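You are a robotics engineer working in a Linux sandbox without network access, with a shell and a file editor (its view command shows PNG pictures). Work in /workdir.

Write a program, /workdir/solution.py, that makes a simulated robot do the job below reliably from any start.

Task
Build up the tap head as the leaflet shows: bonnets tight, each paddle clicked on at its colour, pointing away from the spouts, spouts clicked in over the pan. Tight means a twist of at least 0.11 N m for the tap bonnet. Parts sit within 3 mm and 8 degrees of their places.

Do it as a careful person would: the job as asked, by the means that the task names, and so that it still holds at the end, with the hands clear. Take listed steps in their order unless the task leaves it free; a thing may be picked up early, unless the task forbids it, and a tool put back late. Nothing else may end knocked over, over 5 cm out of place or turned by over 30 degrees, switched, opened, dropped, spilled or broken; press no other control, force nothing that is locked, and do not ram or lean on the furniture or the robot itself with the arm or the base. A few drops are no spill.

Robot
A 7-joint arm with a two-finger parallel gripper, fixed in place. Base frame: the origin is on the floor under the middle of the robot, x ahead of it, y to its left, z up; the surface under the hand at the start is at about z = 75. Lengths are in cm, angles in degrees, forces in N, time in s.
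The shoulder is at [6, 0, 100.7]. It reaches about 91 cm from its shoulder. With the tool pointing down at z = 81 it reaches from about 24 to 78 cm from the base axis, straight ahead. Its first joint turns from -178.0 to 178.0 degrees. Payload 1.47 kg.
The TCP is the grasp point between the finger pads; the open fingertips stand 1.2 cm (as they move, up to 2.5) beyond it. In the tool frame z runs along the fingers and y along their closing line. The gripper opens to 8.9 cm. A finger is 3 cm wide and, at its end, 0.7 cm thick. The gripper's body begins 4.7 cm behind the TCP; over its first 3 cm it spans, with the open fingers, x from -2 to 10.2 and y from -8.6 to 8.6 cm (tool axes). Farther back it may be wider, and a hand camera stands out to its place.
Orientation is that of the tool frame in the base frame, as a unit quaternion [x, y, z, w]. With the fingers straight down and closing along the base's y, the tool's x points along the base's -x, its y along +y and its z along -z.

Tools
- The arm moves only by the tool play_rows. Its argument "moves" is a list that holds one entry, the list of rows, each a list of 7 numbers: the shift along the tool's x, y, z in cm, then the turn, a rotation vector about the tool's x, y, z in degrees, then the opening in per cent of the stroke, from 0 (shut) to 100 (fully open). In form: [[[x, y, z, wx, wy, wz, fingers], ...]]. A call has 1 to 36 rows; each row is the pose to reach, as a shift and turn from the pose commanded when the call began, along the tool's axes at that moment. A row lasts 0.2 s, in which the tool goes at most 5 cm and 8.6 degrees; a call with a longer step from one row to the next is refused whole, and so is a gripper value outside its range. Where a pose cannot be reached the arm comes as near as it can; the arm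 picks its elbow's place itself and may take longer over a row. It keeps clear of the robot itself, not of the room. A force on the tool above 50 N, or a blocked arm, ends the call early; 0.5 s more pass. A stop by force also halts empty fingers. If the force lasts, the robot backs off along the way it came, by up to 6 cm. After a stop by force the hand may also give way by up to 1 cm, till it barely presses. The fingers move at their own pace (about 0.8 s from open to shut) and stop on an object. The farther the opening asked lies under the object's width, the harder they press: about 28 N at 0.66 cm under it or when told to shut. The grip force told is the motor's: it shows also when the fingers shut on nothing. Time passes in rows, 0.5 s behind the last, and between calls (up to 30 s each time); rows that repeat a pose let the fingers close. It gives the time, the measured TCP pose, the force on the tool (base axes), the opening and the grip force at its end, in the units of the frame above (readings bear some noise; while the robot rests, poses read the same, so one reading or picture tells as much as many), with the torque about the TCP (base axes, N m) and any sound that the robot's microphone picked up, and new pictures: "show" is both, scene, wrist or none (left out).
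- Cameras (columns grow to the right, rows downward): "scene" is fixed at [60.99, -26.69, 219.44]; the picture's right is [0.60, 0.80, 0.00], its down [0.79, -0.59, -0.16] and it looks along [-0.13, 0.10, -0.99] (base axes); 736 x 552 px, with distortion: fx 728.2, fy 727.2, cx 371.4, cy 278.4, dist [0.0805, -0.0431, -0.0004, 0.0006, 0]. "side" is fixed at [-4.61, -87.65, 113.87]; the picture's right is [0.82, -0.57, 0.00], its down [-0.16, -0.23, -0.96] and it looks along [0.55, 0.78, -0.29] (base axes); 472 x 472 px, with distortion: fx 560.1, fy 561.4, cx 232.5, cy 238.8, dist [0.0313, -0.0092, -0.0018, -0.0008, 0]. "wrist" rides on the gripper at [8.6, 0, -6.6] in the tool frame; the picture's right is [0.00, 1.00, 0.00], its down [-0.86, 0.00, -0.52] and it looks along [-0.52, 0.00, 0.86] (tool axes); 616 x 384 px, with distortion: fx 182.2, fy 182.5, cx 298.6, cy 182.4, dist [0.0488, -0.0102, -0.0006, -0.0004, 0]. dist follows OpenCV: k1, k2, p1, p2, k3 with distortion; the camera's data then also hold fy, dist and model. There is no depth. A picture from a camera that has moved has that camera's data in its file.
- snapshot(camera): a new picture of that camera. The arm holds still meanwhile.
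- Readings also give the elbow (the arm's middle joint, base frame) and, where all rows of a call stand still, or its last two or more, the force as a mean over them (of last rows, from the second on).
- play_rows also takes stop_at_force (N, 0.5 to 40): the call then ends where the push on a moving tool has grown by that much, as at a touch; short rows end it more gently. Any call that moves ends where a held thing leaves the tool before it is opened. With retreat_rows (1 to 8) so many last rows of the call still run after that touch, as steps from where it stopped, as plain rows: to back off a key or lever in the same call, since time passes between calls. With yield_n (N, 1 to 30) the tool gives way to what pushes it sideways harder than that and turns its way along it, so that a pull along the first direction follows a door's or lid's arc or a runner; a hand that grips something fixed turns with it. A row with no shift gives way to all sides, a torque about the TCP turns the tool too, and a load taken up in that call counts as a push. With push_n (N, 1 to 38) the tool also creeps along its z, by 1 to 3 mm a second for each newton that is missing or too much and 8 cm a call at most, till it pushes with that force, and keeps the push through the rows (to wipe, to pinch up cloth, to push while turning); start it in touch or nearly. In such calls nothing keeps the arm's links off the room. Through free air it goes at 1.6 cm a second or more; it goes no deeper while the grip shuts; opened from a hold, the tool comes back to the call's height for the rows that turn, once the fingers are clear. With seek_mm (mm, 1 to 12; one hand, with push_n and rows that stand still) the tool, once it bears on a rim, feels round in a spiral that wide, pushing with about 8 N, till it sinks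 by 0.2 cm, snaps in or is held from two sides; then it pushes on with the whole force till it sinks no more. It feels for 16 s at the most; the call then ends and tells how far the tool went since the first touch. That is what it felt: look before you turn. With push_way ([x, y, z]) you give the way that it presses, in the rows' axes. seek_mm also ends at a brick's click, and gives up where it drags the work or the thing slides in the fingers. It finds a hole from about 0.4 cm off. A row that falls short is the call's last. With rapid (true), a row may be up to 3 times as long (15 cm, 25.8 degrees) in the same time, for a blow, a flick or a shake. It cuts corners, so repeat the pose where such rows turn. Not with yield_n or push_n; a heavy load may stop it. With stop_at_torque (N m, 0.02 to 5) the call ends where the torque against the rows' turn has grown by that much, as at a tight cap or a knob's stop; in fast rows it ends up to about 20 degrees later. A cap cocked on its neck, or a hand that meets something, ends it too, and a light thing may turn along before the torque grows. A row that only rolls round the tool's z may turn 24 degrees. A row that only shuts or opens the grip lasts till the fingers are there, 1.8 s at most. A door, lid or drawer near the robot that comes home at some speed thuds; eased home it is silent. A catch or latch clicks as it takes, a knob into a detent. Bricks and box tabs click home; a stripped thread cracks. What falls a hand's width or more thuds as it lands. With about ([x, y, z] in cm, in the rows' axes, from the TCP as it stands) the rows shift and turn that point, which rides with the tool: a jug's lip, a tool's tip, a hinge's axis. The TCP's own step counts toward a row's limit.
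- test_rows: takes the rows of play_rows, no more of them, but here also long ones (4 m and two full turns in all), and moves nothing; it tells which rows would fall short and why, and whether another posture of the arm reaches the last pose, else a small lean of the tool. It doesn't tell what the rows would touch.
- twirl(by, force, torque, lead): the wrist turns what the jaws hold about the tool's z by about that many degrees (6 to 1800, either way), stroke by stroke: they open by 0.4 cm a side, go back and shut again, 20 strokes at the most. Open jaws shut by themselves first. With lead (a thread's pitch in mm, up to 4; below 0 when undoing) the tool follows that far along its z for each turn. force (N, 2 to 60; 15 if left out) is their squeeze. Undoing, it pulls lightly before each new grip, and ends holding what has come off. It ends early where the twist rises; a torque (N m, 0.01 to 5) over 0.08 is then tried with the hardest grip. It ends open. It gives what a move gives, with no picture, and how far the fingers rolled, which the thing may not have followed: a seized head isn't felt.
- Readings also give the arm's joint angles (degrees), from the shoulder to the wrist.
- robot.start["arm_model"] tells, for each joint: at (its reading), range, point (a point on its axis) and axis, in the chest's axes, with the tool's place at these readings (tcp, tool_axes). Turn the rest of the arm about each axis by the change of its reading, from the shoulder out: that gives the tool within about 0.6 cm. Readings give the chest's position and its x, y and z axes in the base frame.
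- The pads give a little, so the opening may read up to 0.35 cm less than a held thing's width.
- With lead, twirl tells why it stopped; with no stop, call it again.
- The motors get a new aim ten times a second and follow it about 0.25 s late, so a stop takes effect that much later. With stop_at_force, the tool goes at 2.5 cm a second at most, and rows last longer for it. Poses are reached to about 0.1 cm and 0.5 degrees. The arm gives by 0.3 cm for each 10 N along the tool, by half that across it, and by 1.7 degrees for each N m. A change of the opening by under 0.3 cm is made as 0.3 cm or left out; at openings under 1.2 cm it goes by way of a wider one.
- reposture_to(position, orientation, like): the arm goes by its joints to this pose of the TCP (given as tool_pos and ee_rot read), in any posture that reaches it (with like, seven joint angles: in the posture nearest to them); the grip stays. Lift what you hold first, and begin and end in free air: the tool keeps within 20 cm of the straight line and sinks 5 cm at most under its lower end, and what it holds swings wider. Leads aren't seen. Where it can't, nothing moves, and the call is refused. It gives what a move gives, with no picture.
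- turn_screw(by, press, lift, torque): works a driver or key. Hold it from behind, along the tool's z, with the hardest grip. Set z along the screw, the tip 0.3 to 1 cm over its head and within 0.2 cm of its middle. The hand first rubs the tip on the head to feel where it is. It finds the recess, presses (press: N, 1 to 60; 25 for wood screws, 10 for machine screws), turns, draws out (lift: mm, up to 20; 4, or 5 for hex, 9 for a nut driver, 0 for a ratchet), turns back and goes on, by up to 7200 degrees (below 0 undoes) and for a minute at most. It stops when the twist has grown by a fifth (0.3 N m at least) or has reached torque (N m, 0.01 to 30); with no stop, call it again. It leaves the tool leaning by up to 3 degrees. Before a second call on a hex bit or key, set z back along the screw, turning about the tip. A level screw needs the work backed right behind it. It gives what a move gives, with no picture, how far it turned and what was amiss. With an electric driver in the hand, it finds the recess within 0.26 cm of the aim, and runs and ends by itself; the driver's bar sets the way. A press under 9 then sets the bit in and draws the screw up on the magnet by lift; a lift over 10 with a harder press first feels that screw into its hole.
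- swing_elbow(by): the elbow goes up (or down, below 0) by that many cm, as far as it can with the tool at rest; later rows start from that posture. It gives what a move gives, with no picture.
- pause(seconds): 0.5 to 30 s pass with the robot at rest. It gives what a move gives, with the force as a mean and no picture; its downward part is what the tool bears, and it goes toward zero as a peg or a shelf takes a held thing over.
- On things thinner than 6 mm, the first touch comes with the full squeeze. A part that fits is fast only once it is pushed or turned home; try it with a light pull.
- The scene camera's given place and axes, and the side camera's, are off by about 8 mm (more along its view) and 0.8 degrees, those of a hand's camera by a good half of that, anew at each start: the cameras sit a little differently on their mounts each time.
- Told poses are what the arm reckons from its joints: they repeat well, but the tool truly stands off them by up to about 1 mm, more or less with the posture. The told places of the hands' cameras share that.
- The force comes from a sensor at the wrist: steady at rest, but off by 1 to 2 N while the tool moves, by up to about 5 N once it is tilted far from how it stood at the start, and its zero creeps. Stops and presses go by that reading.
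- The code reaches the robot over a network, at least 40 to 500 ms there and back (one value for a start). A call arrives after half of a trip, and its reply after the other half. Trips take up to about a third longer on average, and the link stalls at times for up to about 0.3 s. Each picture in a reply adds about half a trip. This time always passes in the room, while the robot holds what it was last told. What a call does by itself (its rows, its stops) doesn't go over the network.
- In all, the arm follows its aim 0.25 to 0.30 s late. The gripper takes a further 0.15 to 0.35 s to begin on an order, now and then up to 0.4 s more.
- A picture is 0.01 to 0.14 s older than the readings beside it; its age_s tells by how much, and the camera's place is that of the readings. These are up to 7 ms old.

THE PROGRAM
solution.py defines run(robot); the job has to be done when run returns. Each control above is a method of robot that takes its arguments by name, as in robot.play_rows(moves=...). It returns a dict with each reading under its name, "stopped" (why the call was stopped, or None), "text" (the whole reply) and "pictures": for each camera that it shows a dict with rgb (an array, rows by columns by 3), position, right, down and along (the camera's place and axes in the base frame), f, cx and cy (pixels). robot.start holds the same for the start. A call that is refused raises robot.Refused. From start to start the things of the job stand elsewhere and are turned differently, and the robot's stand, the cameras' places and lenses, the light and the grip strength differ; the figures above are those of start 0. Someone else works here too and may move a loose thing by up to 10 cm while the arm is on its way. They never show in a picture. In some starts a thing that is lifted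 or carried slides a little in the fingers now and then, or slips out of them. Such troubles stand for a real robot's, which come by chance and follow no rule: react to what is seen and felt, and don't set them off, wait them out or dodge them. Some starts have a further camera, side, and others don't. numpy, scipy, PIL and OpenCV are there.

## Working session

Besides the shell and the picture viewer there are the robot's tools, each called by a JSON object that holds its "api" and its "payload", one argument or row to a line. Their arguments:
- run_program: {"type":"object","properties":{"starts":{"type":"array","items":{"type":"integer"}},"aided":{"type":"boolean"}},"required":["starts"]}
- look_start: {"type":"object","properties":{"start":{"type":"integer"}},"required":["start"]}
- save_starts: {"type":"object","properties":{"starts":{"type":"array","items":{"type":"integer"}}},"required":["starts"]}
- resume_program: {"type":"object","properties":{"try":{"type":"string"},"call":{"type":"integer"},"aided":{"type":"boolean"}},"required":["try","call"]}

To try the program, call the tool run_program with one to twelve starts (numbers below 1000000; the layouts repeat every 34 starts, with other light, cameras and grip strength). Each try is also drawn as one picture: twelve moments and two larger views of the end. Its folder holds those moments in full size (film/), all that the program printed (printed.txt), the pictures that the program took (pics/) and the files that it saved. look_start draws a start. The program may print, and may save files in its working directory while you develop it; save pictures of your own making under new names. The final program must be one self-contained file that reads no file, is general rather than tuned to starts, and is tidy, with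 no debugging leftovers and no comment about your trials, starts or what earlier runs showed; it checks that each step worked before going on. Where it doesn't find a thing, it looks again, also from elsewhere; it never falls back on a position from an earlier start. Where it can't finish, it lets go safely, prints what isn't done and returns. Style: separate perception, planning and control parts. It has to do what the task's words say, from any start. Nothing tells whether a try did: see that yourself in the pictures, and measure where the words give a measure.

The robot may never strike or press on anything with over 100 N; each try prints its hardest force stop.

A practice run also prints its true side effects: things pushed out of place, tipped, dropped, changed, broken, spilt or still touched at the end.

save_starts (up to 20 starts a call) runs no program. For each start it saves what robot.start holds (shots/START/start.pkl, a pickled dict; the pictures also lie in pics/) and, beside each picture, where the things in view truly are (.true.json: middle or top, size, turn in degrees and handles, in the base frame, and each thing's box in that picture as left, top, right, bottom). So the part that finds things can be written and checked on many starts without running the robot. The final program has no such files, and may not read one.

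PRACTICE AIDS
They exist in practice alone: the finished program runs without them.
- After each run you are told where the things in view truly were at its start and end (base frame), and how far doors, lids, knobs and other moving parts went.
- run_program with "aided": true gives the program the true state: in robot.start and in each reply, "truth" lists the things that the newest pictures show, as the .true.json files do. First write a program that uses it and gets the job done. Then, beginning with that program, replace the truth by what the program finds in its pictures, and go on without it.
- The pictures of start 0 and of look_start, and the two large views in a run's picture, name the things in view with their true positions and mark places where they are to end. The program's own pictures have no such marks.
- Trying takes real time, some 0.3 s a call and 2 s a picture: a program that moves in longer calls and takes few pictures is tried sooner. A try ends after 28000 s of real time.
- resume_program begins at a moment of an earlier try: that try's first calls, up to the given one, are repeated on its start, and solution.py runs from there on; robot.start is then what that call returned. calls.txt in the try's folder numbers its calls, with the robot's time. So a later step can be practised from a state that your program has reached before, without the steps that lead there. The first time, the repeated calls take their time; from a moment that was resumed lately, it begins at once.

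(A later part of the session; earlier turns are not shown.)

```bash
cd /workdir && cat src/50_* src/55_*
```

```text
# =============================================================================
# Planning: the arm's reach and its paths
# =============================================================================

class Kinematics:
    """The arm as robot.start describes it, taken with its elbow up."""

    def __init__(self, start):
        model = start["arm_model"]
        chest = Pose(np.array(start["chest position"], float), np.array(start["chest axes"], float).T)
        self.zero = np.array(model["at"], float)
        self.limits = np.array(model["range"], float)
        self.points = chest.at(model["point"])
        self.axes = np.array(model["axis"], float) @ chest.R.T
        self.tool = chest @ Pose(np.array(model["tcp"], float), np.array(model["tool_axes"], float).T)
        self.shoulder = self.points[0]

    def forward(self, angles):
        """The tool's pose, and each joint's point and axis."""
        moved = Pose(np.zeros(3), np.eye(3))
        points, axes = [], []
        for point, axis, change in zip(self.points, self.axes, angles - self.zero):
            points.append(moved.at(point))
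            axes.append(moved.R @ axis)
            rotation = turn(axis * change)
            moved = moved @ Pose(point - rotation @ point, rotation)
        return moved @ self.tool, np.array(points), np.array(axes)

    def polar(self, pose):
        """[radius, azimuth, height, lean x, lean y, twist] of a tool pose, seen from the shoulder."""
        offset = pose.p - self.shoulder
        azimuth = heading(offset)
        R = about_z(-azimuth) @ pose.R
        across = np.cross(-UP, R[:, 2])
        lean = np.degrees(np.arctan2(np.linalg.norm(across), -R[2, 2])) * across / (np.linalg.norm(across) + 1e-12)
        twist = heading((turn(-lean) @ R @ TOOL_DOWN)[:, 0]) % 360
        return np.array([np.hypot(*offset[:2]), azimuth, pose.p[2], lean[0], lean[1], twist])

    def from_polar(self, values):
        radius, azimuth, z, lean_x, lean_y, twist = values
        swing = about_z(azimuth)
        return Pose(np.r_[(self.shoulder + radius * swing[:, 0])[:2], z],
                    swing @ turn([lean_x, lean_y, 0.0]) @ tool_axes(twist))

    def solve(self, pose):
        """Joint angles for a pose, clear of the joints' ends and of full stretch, or None."""
        radius, azimuth, *_, twist = self.polar(pose)
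        angles = np.array([azimuth, radius - 35.0, 0.0, 190.0 - 1.6 * radius, 0.0, 55.0, 180.0 - twist])
        freedom = np.array([1.0, 1.0, 0.2, 1.0, 1.0, 1.0, 1.0])
        margin = np.array([7.0, 7.0, 7.0, 1.0, 7.0, 7.0, 7.0])
        for _ in range(25):
            tool, points, axes = self.forward(angles)
            error = np.r_[pose.p - tool.p, 20 * np.radians(turn_vector(pose.R @ tool.R.T))]
            if np.linalg.norm(error) < 0.1:
                inside = (angles > self.limits[:, 0] + margin) & (angles < self.limits[:, 1] - margin)
                return angles if inside.all() and angles[3] > 38 and abs(angles[4]) < 100 and angles[5] > 18 else None
            jacobian = np.hstack([np.cross(axes, tool.p - points), 20 * axes]).T * freedom
            step = np.degrees(jacobian.T @ np.linalg.solve(jacobian @ jacobian.T + 0.5 * np.eye(6), error))
            angles = angles + freedom * step * min(1.0, 25 / np.abs(step).max())
        return None

    def may_reach(self, pose):
        """A quick first test: how far from the shoulder the wrist would have to be."""
        return np.linalg.norm(pose.at([0, 0, -24.7]) - self.shoulder) < 76.0

    def reaches(self, *poses):
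        return all(self.solve(pose) is not None for pose in poses)

    def within(self, pose, inner, outer):
        """A pose brought to between two distances from the robot; there the tool needs no lean."""
        values = self.polar(pose)
        if not inner <= values[0] <= outer:
            values[0] = np.clip(values[0], inner, outer)
            values[3:5] *= 0.5
        return self.from_polar(values)

    def sweep(self, stations, wrist):
        """Poses along arcs round the shoulder, through some stations, that keep the wrist within its range."""
        values = [self.polar(pose) for pose in stations]
        values[0][5] += 360 * round((180 - wrist - values[0][5]) / 360)
        for k in range(1, len(values) // 2):
            values[k][5] = values[0][5] + wrap(values[k][5] - values[0][5])
        poses = []
        for a, b in zip(values, values[1:]):
            b[1] = a[1] + wrap(b[1] - a[1])
            size = np.abs(b - a) @ [1 / 2, max(a[0], b[0]) / 110, 1 / 2, 1 / 3, 1 / 3, 1 / 3]
            count = int(size + 0.999)
            poses += [self.from_polar(a + (b - a) * k / count) for k in range(1, count + 1)]
        return poses or stations[-1:]


def line(start, goal, step=2.0):
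    """Poses along a straight move."""
    shift, spin = goal.p - start.p, turn_vector(goal.R @ start.R.T)
    count = int(max(np.linalg.norm(shift) / step, np.linalg.norm(spin) / 3.0) + 0.999)
    return [Pose(start.p + shift * k / count, turn(spin * k / count) @ start.R) for k in range(1, count + 1)]


def cornered(*legs):
    """One path of several legs; the pose between two legs is given twice, so that it is met."""
    return [pose for leg in legs for pose in leg + leg[-1:]][:-1]


# =============================================================================
# Planning: free space, grasps and routes
# =============================================================================

def skin(solids, spacing):
    """Points spread over the surface of some convex solids."""
    points = []
    for solid in solids:
        lattice = box(*(np.linspace(a, b, 2 + int((b - a) / spacing)) for a, b in zip(solid.min(0), solid.max(0))))
        faces = ConvexHull(solid).equations
        depth = (lattice @ faces[:, :3].T + faces[:, 3]).max(1)
        points += [solid, lattice[(depth < 1e-6) & (depth > -0.4 * spacing)]]
    return np.vstack(points)


@lru_cache(maxsize=None)
def hand_points(opening):
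    """Points on the fingers, and on the rest of the hand, in the tool frame."""
    solids = finger_solids(opening)
    return skin(solids[0:3] + solids[4:7], 0.6), skin([solids[3], solids[7]] + HAND_BODY, 1.5)


class Space(Grid):
    """How high things stand on the bench, and how far points stay from them."""
    MARGINS = np.array([0.0, 0.2, 0.4, 0.8, 1.4, 2.2])
    COLUMN = 12.0                                # radius kept free round the robot's own column

    def __init__(self, stock, shoulder, without):
        super().__init__(stock.head)
        self.shoulder = shoulder
        self.heights = np.zeros(self.SHAPE, np.float32)
        solids = [solid for thing in stock.things if thing is not without for solid in thing.solids]
        for solid in sorted(solids, key=lambda solid: solid[:, 2].max()):
            hull = cv2.convexHull(np.round(self.cells(solid) * 16).astype(np.int32))
            cv2.fillConvexPoly(self.heights, hull, float(solid[:, 2].max() - self.frame.p[2]), shift=4)
        own = self.cover(without.solids if without else [], 1.2)
        self.heights = np.maximum(self.heights, stock.unknown * ~own)
        self.grown = [cv2.dilate(self.heights, disc(2 * round(margin / self.STEP) + 1)) for margin in self.MARGINS]

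    def room(self, points, floor=-np.inf, coarse=True):
        """How far the nearest of some points stays from all that rises over a floor."""
        cells = np.round(self.cells(points)).astype(int)
        index = tuple(np.clip(cells[..., 1 - k], 0, self.SHAPE[k] - 1) for k in (0, 1))
        room = np.full(points.shape[:-1], -1.0)
        for margin, grown in list(zip(self.MARGINS, self.grown))[3 * coarse:]:
            tops = grown[index] + self.frame.p[2]
            room = np.maximum(room, np.minimum(np.where(tops > floor + 0.1, points[..., 2] - tops, 9.0), margin + 0.1))
        column = np.linalg.norm((points - self.shoulder)[..., :2], axis=-1) - self.COLUMN
        return np.minimum(room, np.where(points[..., 2] < self.shoulder[2] - 8, column, 9.0)).min(-1)

    def free_spots(self):
        """Places on the bench, inside the station, with nothing near."""
        free = cv2.distanceTransform((self.heights < 0.2).astype(np.uint8), cv2.DIST_L2, 5) * self.STEP
        spots = [self.frame.at([x, y, 0]) for x in np.arange(-16, 14, 2.0) for y in np.arange(-36, 37, 2.0)]
        return [(spot, float(lookup(free, self.cells(spot[None]))[0])) for spot in spots
                if 36 < np.linalg.norm((spot - self.shoulder)[:2]) < 62]


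@dataclass(frozen=True)
class Hold:
    """A way to take a part, told in the level frame that it rests in."""
    width: float                                 # between the pads
    squeeze: float                               # how far under its width the jaws are sent
    edge: tuple                                  # best and greatest height at which the pads' edge meets it
    yaws: tuple                                  # headings of the tool
    pitches: tuple
    offsets: tuple = (0.0,)                      # of the part from the middle of the pads
    at: tuple = (0, 0, 0)                        # the point of the part that it is taken at
    slack: tuple = (0,)                          # turns that the closing jaws may give it
    tip_to: float = None                         # the pitch at which it is set down, if the hand is to tip it over


ALL_ROUND = tuple(range(0, 360, 10))
LEANS = (0, 12, -12, 24, 36, 48)
OFF_MIDDLE = (0.0, 0.5, -0.5, 0.9, -0.9)


def paddle_tipping(*yaws):
    return [Hold(5.83, 0.7, (0.12, 0.45), yaws, (0, -8, 8), (-0.6, -0.3), at=(1.83, 0, 0.95), tip_to=62)]


def spout_tipping(yaw):
    return [Hold(1.0, 1.0, (0.12, 0.25), (yaw,), (-20, -14, -26), (1.5,), at=(0, 0, 5.3))]


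HOLDS = {                                        # for each rest; only the very first hold serves to fit the part
    PAN: [[Hold(5.6, 1.3, (1.0, 1.4), (90, 270), (0, 10, -10))]],
    GRILLE: [[Hold(0.6, 0.6, (1.9, 2.4), (0, 180), (0, 10, -10, 20, -20)),
              Hold(4.7, 0.7, (0.5, 1.2), (90, 270), (0, 10, -10))]],
    PLUNGER: [[Hold(0.6, 0.6, (2.6, 3.2), ALL_ROUND, LEANS, OFF_MIDDLE)],
              [Hold(0.6, 0.6, (0.08, 0.15), (90,), (-16, -10, -22), (1.5,), at=(0, 0, 4.1), tip_to=70),
               Hold(1.6, 0.5, (0.15, 0.6), (90, 270), LEANS, OFF_MIDDLE, at=(0, 0, 0.5))]],
    SPRING: [[Hold(1.4, 0.35, (0.7, 1.1), ALL_ROUND, LEANS, OFF_MIDDLE + (1.15, -1.15))],
             [Hold(1.4, 0.35, (0.12, 0.45), (90, 270), (0,), (-1.0, -0.6), at=(0, 0, 0.75), tip_to=62),
              Hold(1.4, 0.35, (0.12, 0.55), (90, 270), LEANS, OFF_MIDDLE + (1.3, -1.3), at=(0, 0, 0.75)),
              Hold(1.5, 0.45, (0.3, 1.05), (0, 180), LEANS, OFF_MIDDLE + (1.2, -1.2), at=(0, 0, 0.75)),
              Hold(1.95, 0.9, (0.2, 0.8), (20, 45, 70, 110, 135, 160, 200, 225, 250, 290, 315, 340), LEANS, OFF_MIDDLE,
                   at=(0, 0, 0.75))]],
    BONNET: [[Hold(3.14, 1.3, (0.4, 1.1), ALL_ROUND, LEANS, OFF_MIDDLE)]],
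    PADDLE: [[Hold(2.16, 1.3, (0.3, 1.0), (180, 173, 187, 0, 7, -7), LEANS + (-24,), OFF_MIDDLE),
              Hold(1.6, 0.7, (0.2, 0.7), (0, 180), LEANS + (-24,), OFF_MIDDLE, at=(3.2, 0, 0)),
              Hold(5.83, 0.7, (0.15, 0.55), (90, 270), LEANS, OFF_MIDDLE, at=(1.83, 0, 0)),
              Hold(2.16, 0.7, (0.3, 1.0), (20, -20, 160, 200, 35, -35, 145, 215), LEANS, OFF_MIDDLE)]]
    + [tipping + [Hold(width, 0.7, (0.3, 1.0), (0, 180), LEANS, OFF_MIDDLE, at=(0, 0, 0.95))]
       for tipping, width in ((paddle_tipping(90), 1.9), (paddle_tipping(270), 1.9), (paddle_tipping(90, 270), 2.16))],
    SPOUT: [[Hold(1.0, 1.0, (4.9, 4.9), (180,), (0,), slack=(0, 8, -8, 16, -16))], spout_tipping(90), spout_tipping(270)],
}


@dataclass(frozen=True)
class Grasp:
    tool: Pose                                   # the tool in the part's frame, once it is held
    width: float
    squeeze: float
    opening: float                               # on the way down to it
    cost: float
    rest: np.ndarray                             # how the part is turned when set down from this grasp
    slack: float = 0.0
    fits: bool = False                           # good enough to fit the part with

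    def on(self, pose):
        """Where the tool goes to take a part at a pose."""
        return Pose(pose.p, about_z(self.slack) @ pose.R) @ self.tool


def pinch(yaw, pitch, offset, tips, width):
    """The tool round the vertical through the origin, with the lowest corner of its pads at a height."""
    R = tool_axes(yaw, pitch)
    end = np.array([offset, 0.0, fingertip_reach(width)])
    lowest = np.array([-1.5 * np.sign(pitch), 0.0, end[2]])
    return Pose(np.r_[-(R @ end)[:2], tips - (R @ lowest)[2]], R)


def pad_rise(pitch, offset):
    """How much higher than their lowest corner the pads meet a part."""
    return (1.5 + offset * np.sign(pitch)) * abs(np.sin(np.radians(pitch)))


@lru_cache(maxsize=None)
def all_grasps(kind, rest):
    """The grasps that the holds of a part allow in one of its rests."""
    lying, grasps = kind.rests[rest], []
    for rank, hold in enumerate(HOLDS[kind][rest]):
        best, highest = hold.edge
        for yaw, pitch, offset, slack in product(hold.yaws, hold.pitches, hold.offsets, hold.slack):
            rise = pad_rise(pitch, offset)
            skew = 0 if kind.round else abs(wrap(4 * yaw)) / 4
            cost = 4 * rank + abs(pitch - hold.pitches[0]) / 15 + abs(offset - hold.offsets[0]) + (abs(slack) + skew) / 15
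            low = max(best - 0.4 * rise, min(best, 0.15))
            if low + rise > highest:
                continue
            for tips in (low, highest - rise) if highest - rise > low + 0.2 else (low,):
                tool = lying.inverse() @ pinch(yaw, pitch, offset, tips, hold.width).shifted(lying.at(hold.at) * [1, 1, 0])
                left = tool_axes(yaw, hold.tip_to or pitch) @ tool.R.T
                grasps += [Grasp(tool, hold.width, hold.squeeze, hold.width + gap, cost + 3 * (tips - low) + (1.6 - gap) / 2,
                                 left, slack, fits=rest == rank == 0) for gap in (1.6, 0.7)]
    return grasps


class Planner:
    """Plans for the bench as it is known, leaving out the part in question."""

    def __init__(self, kinematics, stock, without=None):
        self.kin, self.stock = kinematics, stock
        self.space = Space(stock, kinematics.shoulder, without)

    def strain(self, pose, opening, floor):
        """What a tool pose costs for want of room; infinite where the hand would touch something."""
        fingers, body = hand_points(round(opening, 1))
        body_room = self.space.room(pose.at(body))
        finger_room = self.space.room(pose.at(fingers), floor, coarse=False)
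        if body_room < 0.3 or finger_room < 0.04:
            return np.inf
        return 4 * max(0.9 - finger_room, 0) + 0.6 * (2.3 - body_room) ** 2 + (self.kin.polar(pose)[5] / 180 - 1) ** 2

    def reaches(self, *poses):
        """Whether the arm gets to some poses with its wrist clear of things."""
        for pose in poses:
            angles = self.kin.solve(pose)
            if angles is None or self.space.room(self.kin.forward(angles)[1][4] + ring(6.0, -6.0)) < 0.5:
                return False
        return True

    def grasps(self, thing):
        """The grasps of a part that have room and are in reach, the best first."""
        options = all_grasps(thing.kind, thing.rest)
        queue = [(grasp.cost, False, k) for k, grasp in enumerate(options)]
        heapq.heapify(queue)
        while queue:
            cost, weighed, k = heapq.heappop(queue)
            pose = options[k].on(thing.pose)
            if weighed:
                if self.reaches(pose, hover_over(thing, pose)):
                    yield options[k]
            elif self.kin.may_reach(pose):
                strain = self.strain(pose, options[k].opening, thing.bottom)
                if np.isfinite(strain):
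                    heapq.heappush(queue, (cost + strain, True, k))

    def best_goal(self, grasp, goals, lift):
        """Of some (cost, pose) for a held part, the best that the hand can bring it down to, or None."""
        ranked = [(cost + self.strain(pose @ grasp.tool, grasp.width + 0.8, np.inf), pose) for cost, pose in goals]
        for cost, pose in sorted(ranked, key=lambda entry: entry[0]):
            if np.isfinite(cost) and self.reaches(pose @ grasp.tool, (pose @ grasp.tool).raised(lift)):
                return pose
        return None

    def to_place(self, thing, place):
        """(grasp, the part's pose at its place) for fitting it in one go, or None."""
        turns = range(0, 360, 15) if thing.kind.round else (0, 180) if thing.kind in (PAN, GRILLE) else (0,)
        goals = [(0.0, place @ Pose.flat(0, 0, 0, yaw)) for yaw in turns]
        for grasp in islice(self.grasps(thing), 30 if thing.upright else 0):
            goal = grasp.fits and self.best_goal(grasp, goals, 6.0)
            if goal:
                return grasp, goal
        return None

    def to_free_spot(self, thing):
        """(grasp, the part's pose elsewhere) for setting it down where it is easier to take, or None."""
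        plans = ((grasp, self.free_goal(thing, grasp)) for grasp in islice(self.grasps(thing), 8))
        return next((plan for plan in plans if plan[1]), None)

    def free_goal(self, thing, grasp):
        """A pose in which a held part can be set down, or None."""
        places = self.rack_holes() if thing.kind is SPOUT else self.bench_spots(thing, grasp)
        return next(filter(None, (self.best_goal(grasp, goals, 6.0) for goals in islice(places, 20))), None)

    def bench_spots(self, thing, grasp):
        """For one free spot after another, the best first, the (cost, pose) in which a held part has room there."""
        points = skin(thing.kind.solids, 1.0) @ grasp.rest.T
        foot = -points[:, 2].min() * UP
        spots = [(np.linalg.norm(spot - thing.pose.p) / 25 + max(8 - free, 0), spot)
                 for spot, free in self.space.free_spots() if free > 3 and np.linalg.norm((spot - thing.pose.p)[:2]) > 3]
        for _, spot in sorted(spots, key=lambda entry: entry[0])[::3]:
            spins = {yaw: about_z(heading(spot - self.kin.shoulder) + yaw) for yaw in range(-180, 180, 20)}
            goals = [(0 if thing.kind.round else abs(yaw) / 60, Pose(spot + foot, spin @ grasp.rest))
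                     for yaw, spin in spins.items() if self.space.room(spot + foot + points @ spin.T, spot[2]) > 1.4]
            if goals:
                yield goals

    def rack_holes(self):
        """For each hole of the rack, the (cost, pose) in which a spout has room there and can be taken again."""
        arch = np.vstack(SPOUT_SOLIDS[3:])
        for rack, hole in product(self.stock.racks, RACK_HOLES):
            poses = [rack.pose @ Pose.flat(0, hole, RACK_FLOOR, yaw) for yaw in range(0, 360, 15)]
            yield [(0.0, pose) for pose in poses
                   if self.space.room(pose.at(arch)) > 0.8 and any(self.grasps(Thing(SPOUT, pose)))]

    def lookout(self, points, height, axes, mount, shun=()):
        """A tool pose with the hand camera some height over some points, turned as near to some axes as can be.

        It keeps away from the camera places that are to be shunned, and from those with something in the way.
        """
        middle = points.mean(0)
        outward = unit((middle - self.kin.shoulder) * [1, 1, 0])
        turned = [axes] + [tool_axes(heading(outward) + 180 + yaw, pitch)
                           for pitch in (5, 20, 40) for yaw in (0, 25, -25, 50, -50, 90, -90, 130, -130)]
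        places = []
        for (back, side), rise in product(((0, 0), (3, 0), (-3, 0), (0, 3), (0, -3), (6, 0), (-6, 0), (5, 5), (5, -5),
                                           (10, 0), (15, 0)), (0, 3, 7)):
            place = middle + (height + rise) * UP - back * outward + side * np.cross(UP, outward)
            hidden = self.space.room(np.linspace(middle, place, 25)[6:], coarse=False) < 0.6
            known = sum(np.linalg.norm(place - other) < 2.5 for other in shun)
            places.append((np.hypot(back, side) / 2 + rise / 4 + 3 * hidden + 4 * known, place))
        options = [(cost + np.linalg.norm(turn_vector(R @ axes.T)) / 90, Pose(place - R @ mount.p, R))
                   for R in turned for cost, place in places]
        for _, pose in sorted(options, key=lambda entry: entry[0]):
            x, y, z = (pose @ mount).local(points).T
            if (np.abs(x) < 1.2 * z).all() and (y > -0.85 * z).all() and (y < 0.3 * z).all() \
                    and self.kin.may_reach(pose) and self.clear([pose], [FULL_OPENING]) and self.reaches(pose):
                return pose
        raise Trouble("no pose to look from")

    def clear(self, poses, openings, load=(), tight=()):
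        """Whether the hand, at some openings and with the points of its load, keeps well off all things.

        Right over some tight poses less room will do.
        """
        hands = [hand_points(round(opening, 1)) for opening in openings]
        points = np.vstack([fingers[::3] for fingers, _ in hands] + [hands[-1][1], *load])
        for pose in poses:
            aside = min([np.abs(pose.at(points[::20]) - end.at(points[::20]))[:, :2].max() for end in tight], default=99)
            if self.space.room(pose.at(points), coarse=aside > 3) < min(1.45, 0.25 + 0.2 * aside):
                return False
        return True

    def route(self, start, goal, wrist, openings, load=()):
        """A path that goes up as far as needed, sweeps round the robot and comes straight down."""
        for tight, height, (inner, outer) in product(((), (start, goal)), (0, 10, 13, 17, 22, 28, 34),
                                                     ((0, 99), (34, 64), (40, 52))):
            ends = [pose.at_height(max(pose.p[2], BENCH_Z + height)) for pose in (start, goal)]
            vias = [self.kin.within(pose, inner, outer) for pose in ends]
            for first, last in ((ends[0], ends[1]), (start, ends[1]), (ends[0], goal), (start, goal)):
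                sweep = self.kin.sweep([first, *vias, last], wrist)
                if self.clear(sweep[::-1], sorted(openings), load, tight) and self.reaches(first, *sweep[::-4]):
                    return cornered(line(start, first), sweep, line(last, goal))
        raise Trouble("no free way for the arm")


def hover_over(thing, grasp_pose):
    """The pose above a grasp from which the hand camera sees the part beyond the fingertips."""
    tips = grasp_pose.at([0, 0, 2.5])[2]
    return grasp_pose.raised(thing.top + 4.0 - tips)
```

```bash
cd /workdir && cat src/70_*
```

```text
# =============================================================================
# Control: the arm
# =============================================================================

class Arm:
    """Turns poses in the base frame into calls of the robot, and keeps track of what it was told."""

    def __init__(self, robot):
        self.robot = robot
        self.reading = robot.start
        self.kinematics = Kinematics(robot.start)
        self.aim = told_tool(robot.start)
        self.grip = FULL_OPENING
        self.mounts = [self.aim.inverse() @ told_camera(robot.start["pictures"]["wrist"])]
        self.rig = Rig(self.mounts[0])
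        self.sounds = []

    @property
    def pose(self):
        return told_tool(self.reading)

    @property
    def opening(self):
        return self.reading["opening"]

    @property
    def wrist(self):
        return self.reading["joint angles"][6]

    @property
    def gripping(self):
        """Whether something keeps the jaws from closing as far as they were told."""
        return self.opening > self.grip + 0.15

    def call(self, control, **arguments):
        """Any control that gives readings. True if it ran to its end."""
        try:
            self.reading = getattr(self.robot, control)(**arguments)
        except self.robot.Refused as refusal:
            raise Trouble(f"{control} was refused: {refusal}") from None
        self.aim = self.pose
        self.sounds += [text for text in self.reading["text"].splitlines() if text.startswith("heard")]
        return not self.reading["stopped"]

    def look(self):
        """A picture. Its told place is steadier than the readings, so the aim is taken from it."""
        view = View(self.robot.snapshot(camera="wrist")["pictures"]["wrist"], self.opening, self.rig)
        self.mounts.append(self.pose.inverse() @ view.told)
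        self.rig.mount = Pose(np.median([mount.p for mount in self.mounts], 0),
                              Rotation.from_matrix([mount.R for mount in self.mounts]).mean().as_matrix())
        self.aim = view.tool
        return view

    def row(self, pose):
        relative = self.aim.inverse() @ pose
        return np.r_[relative.p, turn_vector(relative.R), np.clip(100 * self.grip / FULL_OPENING, 0, 100)]

    def play(self, poses, **options):
        """One call of play_rows. True if it ran to its end."""
        whole = self.call("play_rows", moves=[[self.row(pose).tolist() for pose in poses]], **options)
        if whole and not {"push_n", "yield_n"} & set(options):
            self.aim = poses[-1]
        return whole

    def follow(self, poses, speed=4.6):
        """Runs through a path in free air in few calls; a pose given twice is a corner to be met."""
        path = list(poses)
        while path:
            if len(path) > 6:
                self.raise_elbow()
            rows, last = [], np.zeros(6)
            while path and len(rows) < 35 and np.linalg.norm(last[3:]) < 150:
                pose = path.pop(0)
                while path and path[0] is not pose and (not rows or rows[-1] is not pose):
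                    step = self.row(path[0])[:6] - last
                    if np.linalg.norm(step[:3]) > speed or np.linalg.norm(step[3:]) > 8.0:
                        break
                    pose = path.pop(0)
                rows.append(pose)
                last = self.row(pose)[:6]
            if not self.play(rows + rows[-1:] * (not path)):
                raise Trouble("the arm was stopped: " + str(self.reading["stopped"]))
            off = self.aim.inverse() @ self.pose
            if np.linalg.norm(off.p) > 0.3 or np.linalg.norm(turn_vector(off.R)) > 0.8:
                self.aim = self.pose
                if np.linalg.norm(off.p) > 1.5 or np.linalg.norm(turn_vector(off.R)) > 5:
                    raise Trouble("the arm fell short of a pose")

    def move(self, goal, speed=4.6):
        self.follow(line(self.aim, goal, min(speed, 2.0) / 1.01), speed)

    def fly(self, goal, height):
        """Up to a height that clears everything, round to the goal and down to it."""
        start, above = (pose.at_height(max(height, pose.p[2])) for pose in (self.aim, goal))
        self.follow(cornered(line(self.aim, start), self.kinematics.sweep([start, above], self.wrist), line(above, goal)))

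    def feel(self, goal, step=0.15, force=3.0):
        """Creeps to a pose. True if it met something on the way."""
        poses = line(self.aim, goal, step)
        return not all(self.play(poses[k:k + 36], stop_at_force=force) for k in range(0, len(poses), 36))

    def spiral_in(self, goal, radius):
        """Closes in on a pose in level circles, unless something resists."""
        turns = [goal.shifted(about_z(45 * k)[:, 0] * radius * min(1.0, 2 - k / 8)) for k in range(16 if radius else 0)]
        if not self.play(turns + [goal] * 2, stop_at_force=7):
            self.feel(goal)

    def load(self):
        """How hard the tool is pulled down while it rests."""
        aim = self.aim
        self.call("pause", seconds=1.0)
        self.aim = aim
        return -self.reading.get("mean force", self.reading["ft_force"])[2]

        self.grip = float(np.clip(opening, 0.0, FULL_OPENING))
        self.play([self.aim] * 3)

    def press(self, force, rows=4, **options):
        """Pushes straight down with a force."""
        self.play([self.aim] * rows, push_n=force, push_way=(self.aim.R.T @ -UP).tolist(), **options)

    def ease_off(self):
        """Takes a push back while giving way sideways, so that the arm has no spring left in it."""
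        self.press(1, rows=10, yield_n=2)

    def roll(self, angle, step, **options):
        """Turns the tool round its own axis. Gives how far it got."""
        before, count = self.wrist, int(np.ceil(abs(angle) / step))
        rows = [[0, 0, 0, 0, 0, angle * k / count, self.row(self.aim)[6]] for k in range(1, count + 1)]
        start = self.pose
        self.call("play_rows", moves=[rows], **options)
        turned = heading((start.inverse() @ self.pose).R[:, 0])
        return turned + 360 * round((self.wrist - before - turned) / 360)

    def twirl(self, angle, lead, torque):
        """Screws what lies between the jaws, and leaves them open. Gives how far the fingers rolled."""
        self.call("twirl", by=angle, force=20, torque=torque, lead=lead)
        self.grip = self.opening
        return self.reading.get("fingers rolled", angle)

    def raise_elbow(self):
        """Brings the elbow back on top once it has wandered, so that no joint nears its end."""
        if abs(self.reading["joint angles"][2]) > 40:
            aim = self.aim
            self.call("swing_elbow", by=25)
            self.aim = aim

    def reposture(self, goal):
        """Goes by the joints to a pose high in the air, in the posture that the plans count on."""
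        angles = self.kinematics.solve(goal)
        self.call("reposture_to", position=goal.p.tolist(), orientation=Rotation.from_matrix(goal.R).as_quat().tolist(),
                  like=angles.tolist())
```

```bash
cd /workdir && sed -n 1,280p src/80_job.py
```

```text
# =============================================================================
# Control: looking round
# =============================================================================

class Scout:
    """Moves the hand camera about to find the tap head and all that lies round it."""
    SHIFTS = ((0, 0), (-4, 8), (3, -8), (-7, -4), (6, 4))       # each survey looks from other places than the last

    def __init__(self, arm):
        self.arm, self.kin, self.rig = arm, arm.kinematics, arm.rig
        self.head = None
        self.close_views = []
        self.shifts = cycle(self.SHIFTS)

    def viewpoint(self, camera_place, pitch):
        """A reachable tool pose that has the hand camera at a place, or as near it as can be."""
        outward = unit((camera_place - self.kin.shoulder) * [1, 1, 0])
        for shift in (0, -3, 3, -6, 6, -10, 10, -15, 15, -20, 20, -26, -34):
            for lean in (pitch, pitch - 12, pitch + 12, pitch - 24):
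                R = tool_axes(heading(outward) + 180, lean)
                pose = Pose(camera_place + shift * outward - R @ self.rig.mount.p, R)
                if self.kin.reaches(pose):
                    return pose
        raise Trouble("no pose to look from")

    def locate_head(self):
        self.head = find_head(self.arm.look(), self.kin.shoulder)
        facing = heading((self.head.pose if self.head else self.arm.pose).p - self.kin.shoulder)
        self.arm.reposture(self.kin.from_polar([42.0, facing, BENCH_Z + 34, 0.0, 0.0, 180.0]))
        for azimuth in (facing, 0, 40, -40, 80, -80, 20, -20, 60, -60):
            if self.head and self.calibrate():
                return self.head
            place = self.kin.shoulder + about_z(azimuth)[:, 0] * 50
            self.arm.fly(self.viewpoint(np.r_[place[:2], BENCH_Z + 36], 25), BENCH_Z + 26)
            self.head = find_head(self.arm.look(), self.kin.shoulder)
        raise Trouble("the tap head was not found")

    def calibrate(self):
        """Looks at the head from all round, which fixes its place and the camera's mount."""
        views = []
        for yaw, pitch, distance in ((180, 20, 24), (60, 0, 21), (100, 25, 19), (140, -15, 22), (180, 0, 19),
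                                     (220, -15, 22), (260, 25, 19), (300, 0, 21)):
            R = tool_axes(self.head.pose.yaw + yaw, pitch)
            camera = self.head.pose.at([-4.0, -1.4, DECK_Z]) - distance * (R @ self.rig.mount.R[:, 2])
            pose = Pose(camera - R @ self.rig.mount.p, R)
            if not self.kin.reaches(pose):
                continue
            self.arm.fly(pose, BENCH_Z + (14 if views else 26))
            views.append(self.arm.look())
            if len(views) == 1:
                self.head = find_head(views[0], self.kin.shoulder)
                if not self.head:
                    return False
        if len(views) < 5 or calibrate(views, self.head, self.rig) > 0.6:
            return False
        learn_colours(views, self.head, self.rig)
        self.close_views = views
        return True

    def survey(self):
        """Pictures of the whole station; the first time, those of the calibration come with them."""
        views, self.close_views = self.close_views, []
        side = 1 if self.head.pose.local(self.arm.aim.p)[1] > 0 else -1
        dx, dy = next(self.shifts)
        self.arm.grip = FULL_OPENING
        for x, pitch, ys in ((min(3 + dx, 4), 25, (42, 21, 0, -21, -42)), (-16 + dx, 10, (-42, -21, 0, 21, 42))):
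            for y in ys:
                camera = self.head.pose.at([x, side * np.clip(y + dy, -45, 45), 27])
                self.arm.fly(self.viewpoint(camera, pitch), BENCH_Z + 17)
                views.append(self.arm.look())
        return views


# =============================================================================
# Control: taking, inserting and setting down
# =============================================================================

class Handler:
    """Takes parts from the bench and brings them to where they go."""
    LEAST_SUPPORT = {PAN: 0.3, GRILLE: 0.25, PLUNGER: 0.28, SPRING: 0.16, BONNET: 0.36, PADDLE: 0.48, SPOUT: 0.26}

    def __init__(self, arm, stock):
        self.arm, self.kin, self.stock = arm, arm.kinematics, stock
        self.part = self.grasp = None
        self.vain_looks = []                     # where the camera was when a part did not show

    def planner(self, without=None):
        return Planner(self.kin, self.stock, without)

    def holding(self):
        return self.part is not None and self.arm.gripping

    def travel(self, goal, opening=None):
        load = [skin(replace(self.part, pose=self.grasp.tool.inverse()).solids, 1.5)] if self.part else []
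        openings = {self.arm.opening, opening or self.arm.opening}
        path = self.planner().route(self.arm.aim, goal, self.arm.wrist, openings, load)
        self.arm.grip = opening or self.arm.grip
        self.arm.follow(path)

    def look_down(self, points, height, axes=None):
        """A picture from some height right over some points."""
        axes = tool_axes(heading(points.mean(0) - self.kin.shoulder) + 180, 15) if axes is None else axes
        self.travel(self.planner().lookout(points, height, axes, self.arm.rig.mount, self.vain_looks), FULL_OPENING)
        return self.arm.look()

    def look_at(self, thing, axes=None):
        """A close picture of a thing from above; a long one lies across it."""
        if thing.kind in (PAN, GRILLE):
            away = abs(wrap(thing.pose.yaw - heading(thing.pose.p - self.kin.shoulder))) < 90
            axes = tool_axes(thing.pose.yaw + 180 * away, 15)
        corners = np.vstack(thing.solids)
        points = box(*zip(corners.min(0)[:2], corners.max(0)[:2]), (thing.top,)) if thing.kind.round else corners
        return self.look_down(points, thing.top + 12 - points[:, 2].mean(), axes)

    def search_springs(self, area, half_x, half_y):
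        """The springs on a patch round a pose, by a close look."""
        return self.stock.check_springs(self.look_down(area.at(face(half_x, half_y, 1.5)), 13), area, half_x, half_y)

    def confirm(self, thing, views, shift):
        before = thing.pose
        support = self.stock.refit(thing, views, shift)
        print("  seen", thing.name, round(support, 2), (thing.pose.p - before.p).round(2)[:2], thing.pose.p.round(2))  # DEV
        if support < self.LEAST_SUPPORT[thing.kind]:
            self.stock.doubt(thing)
            self.vain_looks.append(views[-1].told.p)
            raise Trouble(f"the {thing.name} is not where it was")

    def inspect(self, thing):
        """Makes sure of a loose part and its pose by a close look. Gives the picture."""
        grasp = next(self.planner(thing).grasps(thing), None)
        view = self.look_at(thing, grasp and grasp.on(thing.pose).R)
        self.confirm(thing, [view], 0.8)
        return view

    def take(self, thing, grasp, first_view):
        self.travel(hover_over(thing, grasp.on(thing.pose)), grasp.opening)
        self.confirm(thing, [first_view, self.arm.look()], 0.3)
        racked = thing.kind is SPOUT and thing.upright
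        bare_load = self.arm.load() if racked else None
        pose = grasp.on(thing.pose)
        if self.arm.feel(pose, 0.3, 4.0) and self.arm.pose.p[2] > pose.p[2] + 0.25:
            self.stock.doubt(thing)
            raise Trouble(f"the fingers met something beside the {thing.name}")
        self.arm.set_grip(grasp.width - grasp.squeeze)
        print("  took", thing.name, thing.rest, self.arm.opening, self.arm.reading["grip_force"], self.kin.polar(pose).round())  # DEV
        if not self.arm.gripping or abs(self.arm.opening - grasp.width + 0.15) > 0.5 \
                or thing.kind is PAN and support_of(thing, self.arm.look()) < 0.2:
            self.stock.doubt(thing)
            raise Trouble(f"the {thing.name} was not gripped well")
        if racked:
            self.draw_from_rack(pose @ grasp.tool.inverse(), grasp, bare_load)
        else:
            self.arm.move(self.arm.aim.raised(2.0), 0.7)
        self.stock.loose.remove(thing)
        self.part, self.grasp = thing, grasp
        self.arm.move(self.arm.aim.raised(3.5))

    def draw_from_rack(self, spout, grasp, bare_load):
        """Stands a gripped spout straight in its hole, so that it does not bind, and draws it out."""
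        straight = Pose.flat(*(spout.at(0.9 * UP) - 0.9 * UP), spout.yaw) @ grasp.tool
        self.arm.move(straight)
        self.arm.spiral_in(straight, 0.1)
        self.arm.move(straight.raised(2.6), 0.3)
        load = self.arm.load() - bare_load
        print("  load", round(load, 2))  # DEV
        if load > 0.95:
            self.arm.feel(straight)
            raise Trouble("the rack came up with the spout")

    def carry(self, pose, height):
        """Brings the held part to some height over a pose. Gives the tool's pose for when it is there."""
        seat = pose @ self.grasp.tool
        self.travel(seat.raised(height))
        self.arm.look()
        if not self.holding():
            raise Trouble(f"the {self.part.name} slipped from the fingers")
        return seat

    def short_of(self, seat):
        return self.arm.pose.p[2] - seat.p[2]

    def insert(self, seat, snug, loose, beyond=0.8):
        """Lowers the held part to its seat, and feels round for the way in where it meets a rim.

        It is in when it gets within `snug` of the seat. As it may have slid along the pads, it is also in when it
        gets within `loose` and no deeper, and the way in is also sought a little to either side.
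        """
        above, along_pads = seat.at_height(self.arm.aim.p[2]), unit(np.cross(seat.R[:, 1], UP))
        for aside in (0.0, 0.55, -0.55):
            if aside:
                self.arm.move(self.arm.aim.at_height(above.p[2]), 1.0)
                self.arm.move(above.shifted(aside * along_pads))
            for _ in range(3):
                touched = self.arm.feel(self.arm.aim.at_height(seat.p[2] - beyond))
                before = self.short_of(seat)
                print("  down", touched, round(before, 2))  # DEV
                if before > snug and self.holding():
                    self.arm.press(5, seek_mm=4)
                    print("  seek", (self.arm.pose.p - seat.p).round(2), str(self.arm.reading["stopped"])[:70])  # DEV
                if not self.holding():
                    raise Trouble(f"the {self.part.name} slipped from the fingers")
                stuck = before - self.short_of(seat) < 0.15
                if self.short_of(seat) < (loose if stuck else snug):
                    return
                if stuck:
                    break
        raise Trouble(f"the {self.part.name} does not go in")

    def let_go(self, gap=0.8):
        """Opens the jaws a little and rises till the hand is clear."""
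        self.arm.set_grip(self.arm.opening + gap)
        self.part = self.grasp = None
        self.rise()

    def rise(self):
        planner = self.planner()
        poses = [self.arm.aim.raised(height) for height in range(3, 17)]
        self.arm.move(next((pose for pose in poses if planner.clear([pose], [0.0, 4.0, FULL_OPENING])), poses[-1]), 2.0)

    def set_down(self, pose):
        """Puts the held part on the bench, or a spout in the rack. Gives it as it should then lie."""
        seat = self.carry(pose, 3.0)
        thing = replace(self.part, pose=pose, support=1.0)
        if thing.kind is SPOUT:
            self.insert(seat, 0.4, 1.0)
        else:
            self.arm.feel(seat.raised(-0.8), 0.15, 2.5)
            thing = thing.settled(BENCH_Z)
        self.stock.loose.append(thing)
        self.let_go()
        return thing

    def move_aside(self, thing, view):
        plan = self.planner(thing).to_free_spot(thing)
        if not plan:
            self.stock.doubt(thing)
            raise Trouble(f"the {thing.name} cannot be got at")
        self.take(thing, plan[0], view)
        return self.set_down(plan[1])

    def free_the_hand(self):
        """Sets down what the hand holds, if anything, and leaves it open and clear of all things."""
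        if self.holding():
            self.rise()
            self.set_down(self.planner().free_goal(self.part, self.grasp) or self.part.pose)
        else:
            self.let_go()


# =============================================================================
# Control: the job
# =============================================================================

class Job:
    TRIES = 7                                    # for each step

    def __init__(self, robot):
        self.arm = Arm(robot)
        self.scout = Scout(self.arm)
        self.head = self.stock = self.hands = None
        self.clicked = []
        self.again = False                       # whether the step in hand has failed before

    # ---- finding and fetching ----

    def begin(self):
        self.head = self.scout.locate_head()
        self.stock = Stock(self.head, [Thing(TAP_HEAD, self.head.pose)])
        self.hands = Handler(self.arm, self.stock)
        self.look_round()

    def look_round(self):
        self.stock.update(self.scout.survey())

    def choose(self, part):
        """The likeliest of the loose things that may serve as a part."""
        things = [thing for thing in self.stock.loose if thing.kind is part.kind and thing.colour == part.colour]
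        if part.kind is SPRING and all(self.stock.doubts(thing) for thing in things):
            things = self.comb_for_springs() or things
        if not things:
```

```bash
cd /workdir && sed -n 281,540p src/80_job.py
```

```text
            raise Trouble(f"no {part.name} is in sight")
        return max(things, key=self.stock.promise)

    def comb_for_springs(self):
        """Close looks all over the station, till one shows a spring."""
        for row, x in enumerate((-12, -21, -3, 6)):
            for y in range(-40, 41, 10):
                with suppress(Trouble):
                    springs = self.hands.search_springs(self.head.spot(x, y * (-1) ** row, 0), 4.5, 5.0)
                    if springs := [spring for spring in springs if not self.stock.doubts(spring)]:
                        return springs
        return []

    def fetch(self, part, place, height):
        """Holds a part at some height over a place; one that lies awkwardly is first set down elsewhere."""
        thing = self.choose(part)
        for _ in range(6):
            view = self.hands.inspect(thing)
            plan = self.hands.planner(thing).to_place(thing, place)
            if plan:
                self.hands.take(thing, plan[0], view)
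                return self.hands.carry(plan[1], height)
            may_topple = not thing.upright and part.kind in (PLUNGER, PADDLE)
            thing = self.hands.move_aside(thing, view)
            if may_topple:
                self.look_round()
                thing = self.choose(part)
        raise Trouble(f"no grasp fits the {part.name}")

    def clear_pocket(self):
        """Sets the springs that lie where the pan goes out on the bench."""
        for y in VALVE_YS:
            area = self.head.spot(POCKET_X, y, POCKET_Z)
            for _ in range(4):
                springs = [spring for spring in self.hands.search_springs(area, 3.6, 4.8)
                           if (np.abs(self.head.pose.local(spring.middle)[:2] - [POCKET_X, 0]) < [4.3, 13.4]).all()]
                if not springs:
                    break
                spring = max(springs, key=self.stock.promise)
                self.hands.move_aside(spring, self.hands.inspect(spring))

    # ---- fitting ----

    def in_place(self, part):
        """Whether a close look shows a part at its place. One that lies beside it is noted as loose."""
        seen = fitted_part(part, self.hands.look_at(part))
        if seen and part.kind in (PAN, GRILLE) and (
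                seen.support < 0.6 or np.linalg.norm(seen.pose.p - part.pose.p) > (0.38 if part.kind is PAN else 0.28)):
            self.stock.loose.append(seen)
            return False
        return seen is not None

    def fit(self, part, bring_home):
        """Has a part brought home, unless it has got there in a failed try, and checks that it is."""
        if self.again and self.in_place(part):
            self.stock.fixed.append(part)
            return
        bring_home(part)
        self.stock.fixed.append(part)
        try:
            self.hands.let_go(0.35 if part.kind is PAN else 0.9)
            if not self.in_place(part):
                raise Trouble(f"the {part.name} does not show at its place")
        except Trouble:
            self.stock.fixed.remove(part)
            raise

    def seat_pan(self, part):
        off_the_block = -0.08 * part.pose.R[:, 0]
        seat = self.fetch(part, part.pose.shifted(off_the_block), 4.5)
        self.hands.insert(seat, 0.15, 0.9)
        self.arm.spiral_in(seat.shifted(-off_the_block).at_height(self.arm.aim.p[2] + 0.05), 0.0)

    def seat_grille(self, part):
        """The last circling also brings the pan to the middle of its play."""
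        seat = self.fetch(part, part.pose, 3.5)
        self.hands.insert(seat, 0.15, 0.9)
        self.arm.spiral_in(seat.at_height(self.arm.aim.p[2] + 0.05), 0.25)

    def seat_plunger(self, part):
        self.hands.insert(self.fetch(part, part.pose, 4.0), 0.3, 1.0)

    def seat_spring(self, part):
        """It is let go with its foot in the valve's neck, and sinks the rest of the way."""
        self.hands.insert(self.fetch(part, part.pose.raised(0.65), 4.0), 0.2, 0.9, beyond=0.2)

    def seat_bonnet(self, part):
        self.hands.insert(self.fetch(part, part.pose, 3.8), 0.3, 0.75)

    def seat_paddle(self, part):
        self.hands.insert(self.fetch(part, part.pose, 2.6), 0.3, 0.85)

    def seat_spout(self, part):
        seat = self.fetch(part, part.pose, 2.6)
        self.arm.sounds.clear()
        self.hands.insert(seat, 0.1, 0.55, beyond=1.0)
        self.click(part, (19, 26))

    def click(self, part, forces):
        """Presses down, harder if need be, till a part is heard to snap home."""
        for force in forces:
            self.arm.press(force, rows=12, yield_n=2)
            print("  pressed", self.arm.sounds, self.arm.pose.local(part.pose.p).round(2), self.arm.reading["ft_force"])  # DEV
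            self.arm.ease_off()
            print("  eased", self.arm.pose.local(part.pose.p).round(2), self.arm.reading["ft_force"])  # DEV
            if any("snap" in sound or "click" in sound for sound in self.arm.sounds):
                return self.clicked.append(part)
        raise Trouble(f"the {part.name} did not click home")

    def feel_top(self, top, opening):
        """Sets the fingertips down on a spot. Gives how much higher they met something."""
        pose = top @ pinch(180, 0, 0, 0.0, opening)
        self.hands.travel(pose.raised(3.2), max(opening, 1.4))
        if not opening:
            self.arm.set_grip(0.0)
        self.arm.feel(pose.raised(-0.6))
        print("  top", round(self.hands.short_of(pose), 2))  # DEV
        return self.hands.short_of(pose)

    def tighten(self, bonnet):
        """Starts the bonnet on its thread under a push, screws it down till it is tight, and feels that it is down."""
        home = bonnet.pose.raised(THREAD_END_Z - THREAD_START_Z)
        grip = Pose.flat(*bonnet.pose.p) @ pinch(heading(home.p - self.arm.kinematics.shoulder) + 270, 0, 0, 0.4, 3.14)
        self.hands.travel(grip.raised(4.0), 4.4)
        self.arm.look()
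        self.arm.feel(grip, 0.4, 4.0)
        self.arm.set_grip(2.4)
        if not self.arm.gripping or self.hands.short_of(grip) > 0.5:
            raise Trouble("the bonnet could not be gripped")
        self.arm.press(5)
        turned = self.arm.roll(200, 12, push_n=5, stop_at_torque=0.12)
        print("  rolled", round(turned), self.arm.reading["stopped"], (self.arm.pose.p - grip.p).round(2))  # DEV
        for _ in range(4):
            turned += self.arm.twirl(1400 - turned, THREAD_LEAD_MM, torque=0.2)
            print("  twirled", round(turned), self.arm.reading["stopped"], (self.arm.pose.p - grip.p).round(2))  # DEV
            if self.arm.reading["stopped"] or turned > 1300:
                break
        if "twist" not in str(self.arm.reading["stopped"]):
            raise Trouble("the bonnet did not get tight")
        tight = self.arm.aim
        self.hands.rise()
        if self.feel_top(home.raised(1.8), 1.4) > 0.3:
            self.hands.rise()
            self.hands.travel(tight.raised(4.0), 4.4)
            self.arm.feel(tight, 0.4, 4.0)
            self.arm.twirl(-turned - 60, -THREAD_LEAD_MM, torque=0.4)
            raise Trouble("the bonnet had bound on its thread")
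        self.hands.rise()
        bonnet.pose = home

    def point_paddle(self, paddle):
        """Sees that a paddle on its stem points straight back; the jaws, closing on its lever, bring it round."""
        for _ in range(3):
            seen = fitted_part(paddle, self.hands.look_at(paddle))
            if not seen:
                raise Trouble(f"the {paddle.name} does not show on its stem")
            if abs(wrap(seen.pose.yaw - paddle.pose.yaw)) < 4.0:
                return
            lever = paddle.pose @ Pose.flat(3.2, 0, 0) @ pinch(180, 0, 0, 0.0, 1.6)
            self.hands.travel(lever.raised(4.0), 5.6)
            self.arm.feel(lever, 0.3, 3.0)
            self.arm.set_grip(1.7)
            self.hands.let_go()
        raise Trouble(f"the {paddle.name} does not point away from the spouts")

    def click_spout(self, spout):
        """For a spout that slid from the fingers in its socket; any other was clicked in as it was brought."""
        if spout in self.clicked:
            return
        grasp = all_grasps(SPOUT, 0)[0]
        self.hands.travel(hover_over(spout, grasp.on(spout.pose)), grasp.opening)
        self.arm.feel(grasp.on(spout.pose), 0.3, 4.0)
        self.arm.set_grip(0.0)
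        self.arm.sounds.clear()
        self.click(spout, (19, 26))
        self.hands.let_go()

    def click_paddle(self, paddle):
        if paddle in self.clicked:
            return
        self.point_paddle(paddle)
        if abs(self.feel_top(paddle.pose.raised(1.9), 0.0)) > 0.5:
            raise Trouble(f"the {paddle.name} is not down on its stem")
        self.arm.sounds.clear()
        self.click(paddle, (32, 37))
        self.hands.rise()

    # ---- the steps, and what to do when one fails ----

    def steps(self):
        """The leaflet's steps in their order, as (what, how)."""
        def fitting(part, bring_home, where=""):
            return f"fitting the {part.name}{where}", partial(self.fit, part, bring_home)

        spot = self.head.spot
        valves = [(y, colour, f" of the {colour} valve") for y, colour in zip(VALVE_YS, self.head.colours)]
        steps = [("clearing the pocket", self.clear_pocket),
                 fitting(Thing(PAN, spot(POCKET_X, 0, POCKET_Z)), self.seat_pan),
                 fitting(Thing(GRILLE, spot(POCKET_X, 0, GRILLE_Z)), self.seat_grille)]
        steps += [fitting(Thing(PLUNGER, spot(0, y, PLUNGER_Z)), self.seat_plunger, where) for y, _, where in valves]
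        steps += [fitting(Thing(SPRING, spot(0, y, SPRING_Z)), self.seat_spring, where) for y, _, where in valves]
        for y, _, where in valves:
            bonnet = Thing(BONNET, spot(0, y, THREAD_START_Z))
            steps += [fitting(bonnet, self.seat_bonnet, where), (f"tightening the bonnet{where}", partial(self.tighten, bonnet))]
        for y, colour, _ in valves:
            paddle = Thing(PADDLE, spot(0, y, PADDLE_Z), colour)
            steps += [fitting(paddle, self.seat_paddle), (f"clicking the {paddle.name} on", partial(self.click_paddle, paddle)),
                      (f"pointing the {paddle.name}", partial(self.point_paddle, paddle))]
        for y, _, where in valves:
            spout = Thing(SPOUT, spot(SOCKET_X, y, SPOUT_Z))
            steps += [fitting(spout, self.seat_spout, where), (f"clicking the spout{where} in", partial(self.click_spout, spout))]
        return steps

    def persist(self, what, step):
        """Does a step; after each failure it frees the hand, looks round and tries again. True if it worked."""
        print(what)  # DEV
        for attempt in range(self.TRIES):
            try:
                self.again = attempt > 0
                if self.again:
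                    self.hands.free_the_hand()
                    self.look_round()
                step()
                return True
            except Exception as trouble:
                print(f"While {what}: {trouble}")
                isinstance(trouble, Trouble) or print(__import__("traceback").format_exc())  # DEV
        return False

    def stand_clear(self):
        """Ends with an empty hand high over the bench."""
        for _ in range(3):
            with suppress(Trouble):
                if self.hands.part or self.arm.aim.p[2] < BENCH_Z + 14:
                    self.hands.free_the_hand()
                return self.hands.travel(self.arm.aim.at_height(BENCH_Z + 27), FULL_OPENING)

    def do_all(self):
        try:
            self.begin()
        except Trouble as trouble:
            return print(f"Nothing is done: {trouble}.")
        left = self.steps()
        while left and self.persist(*left[0]):
            left.pop(0)
        self.stand_clear()
        print("Not done: " + "; ".join(what for what, _ in left) + "." if left else "The tap head is built up.")


def run(robot):
    Job(robot).do_all()
```

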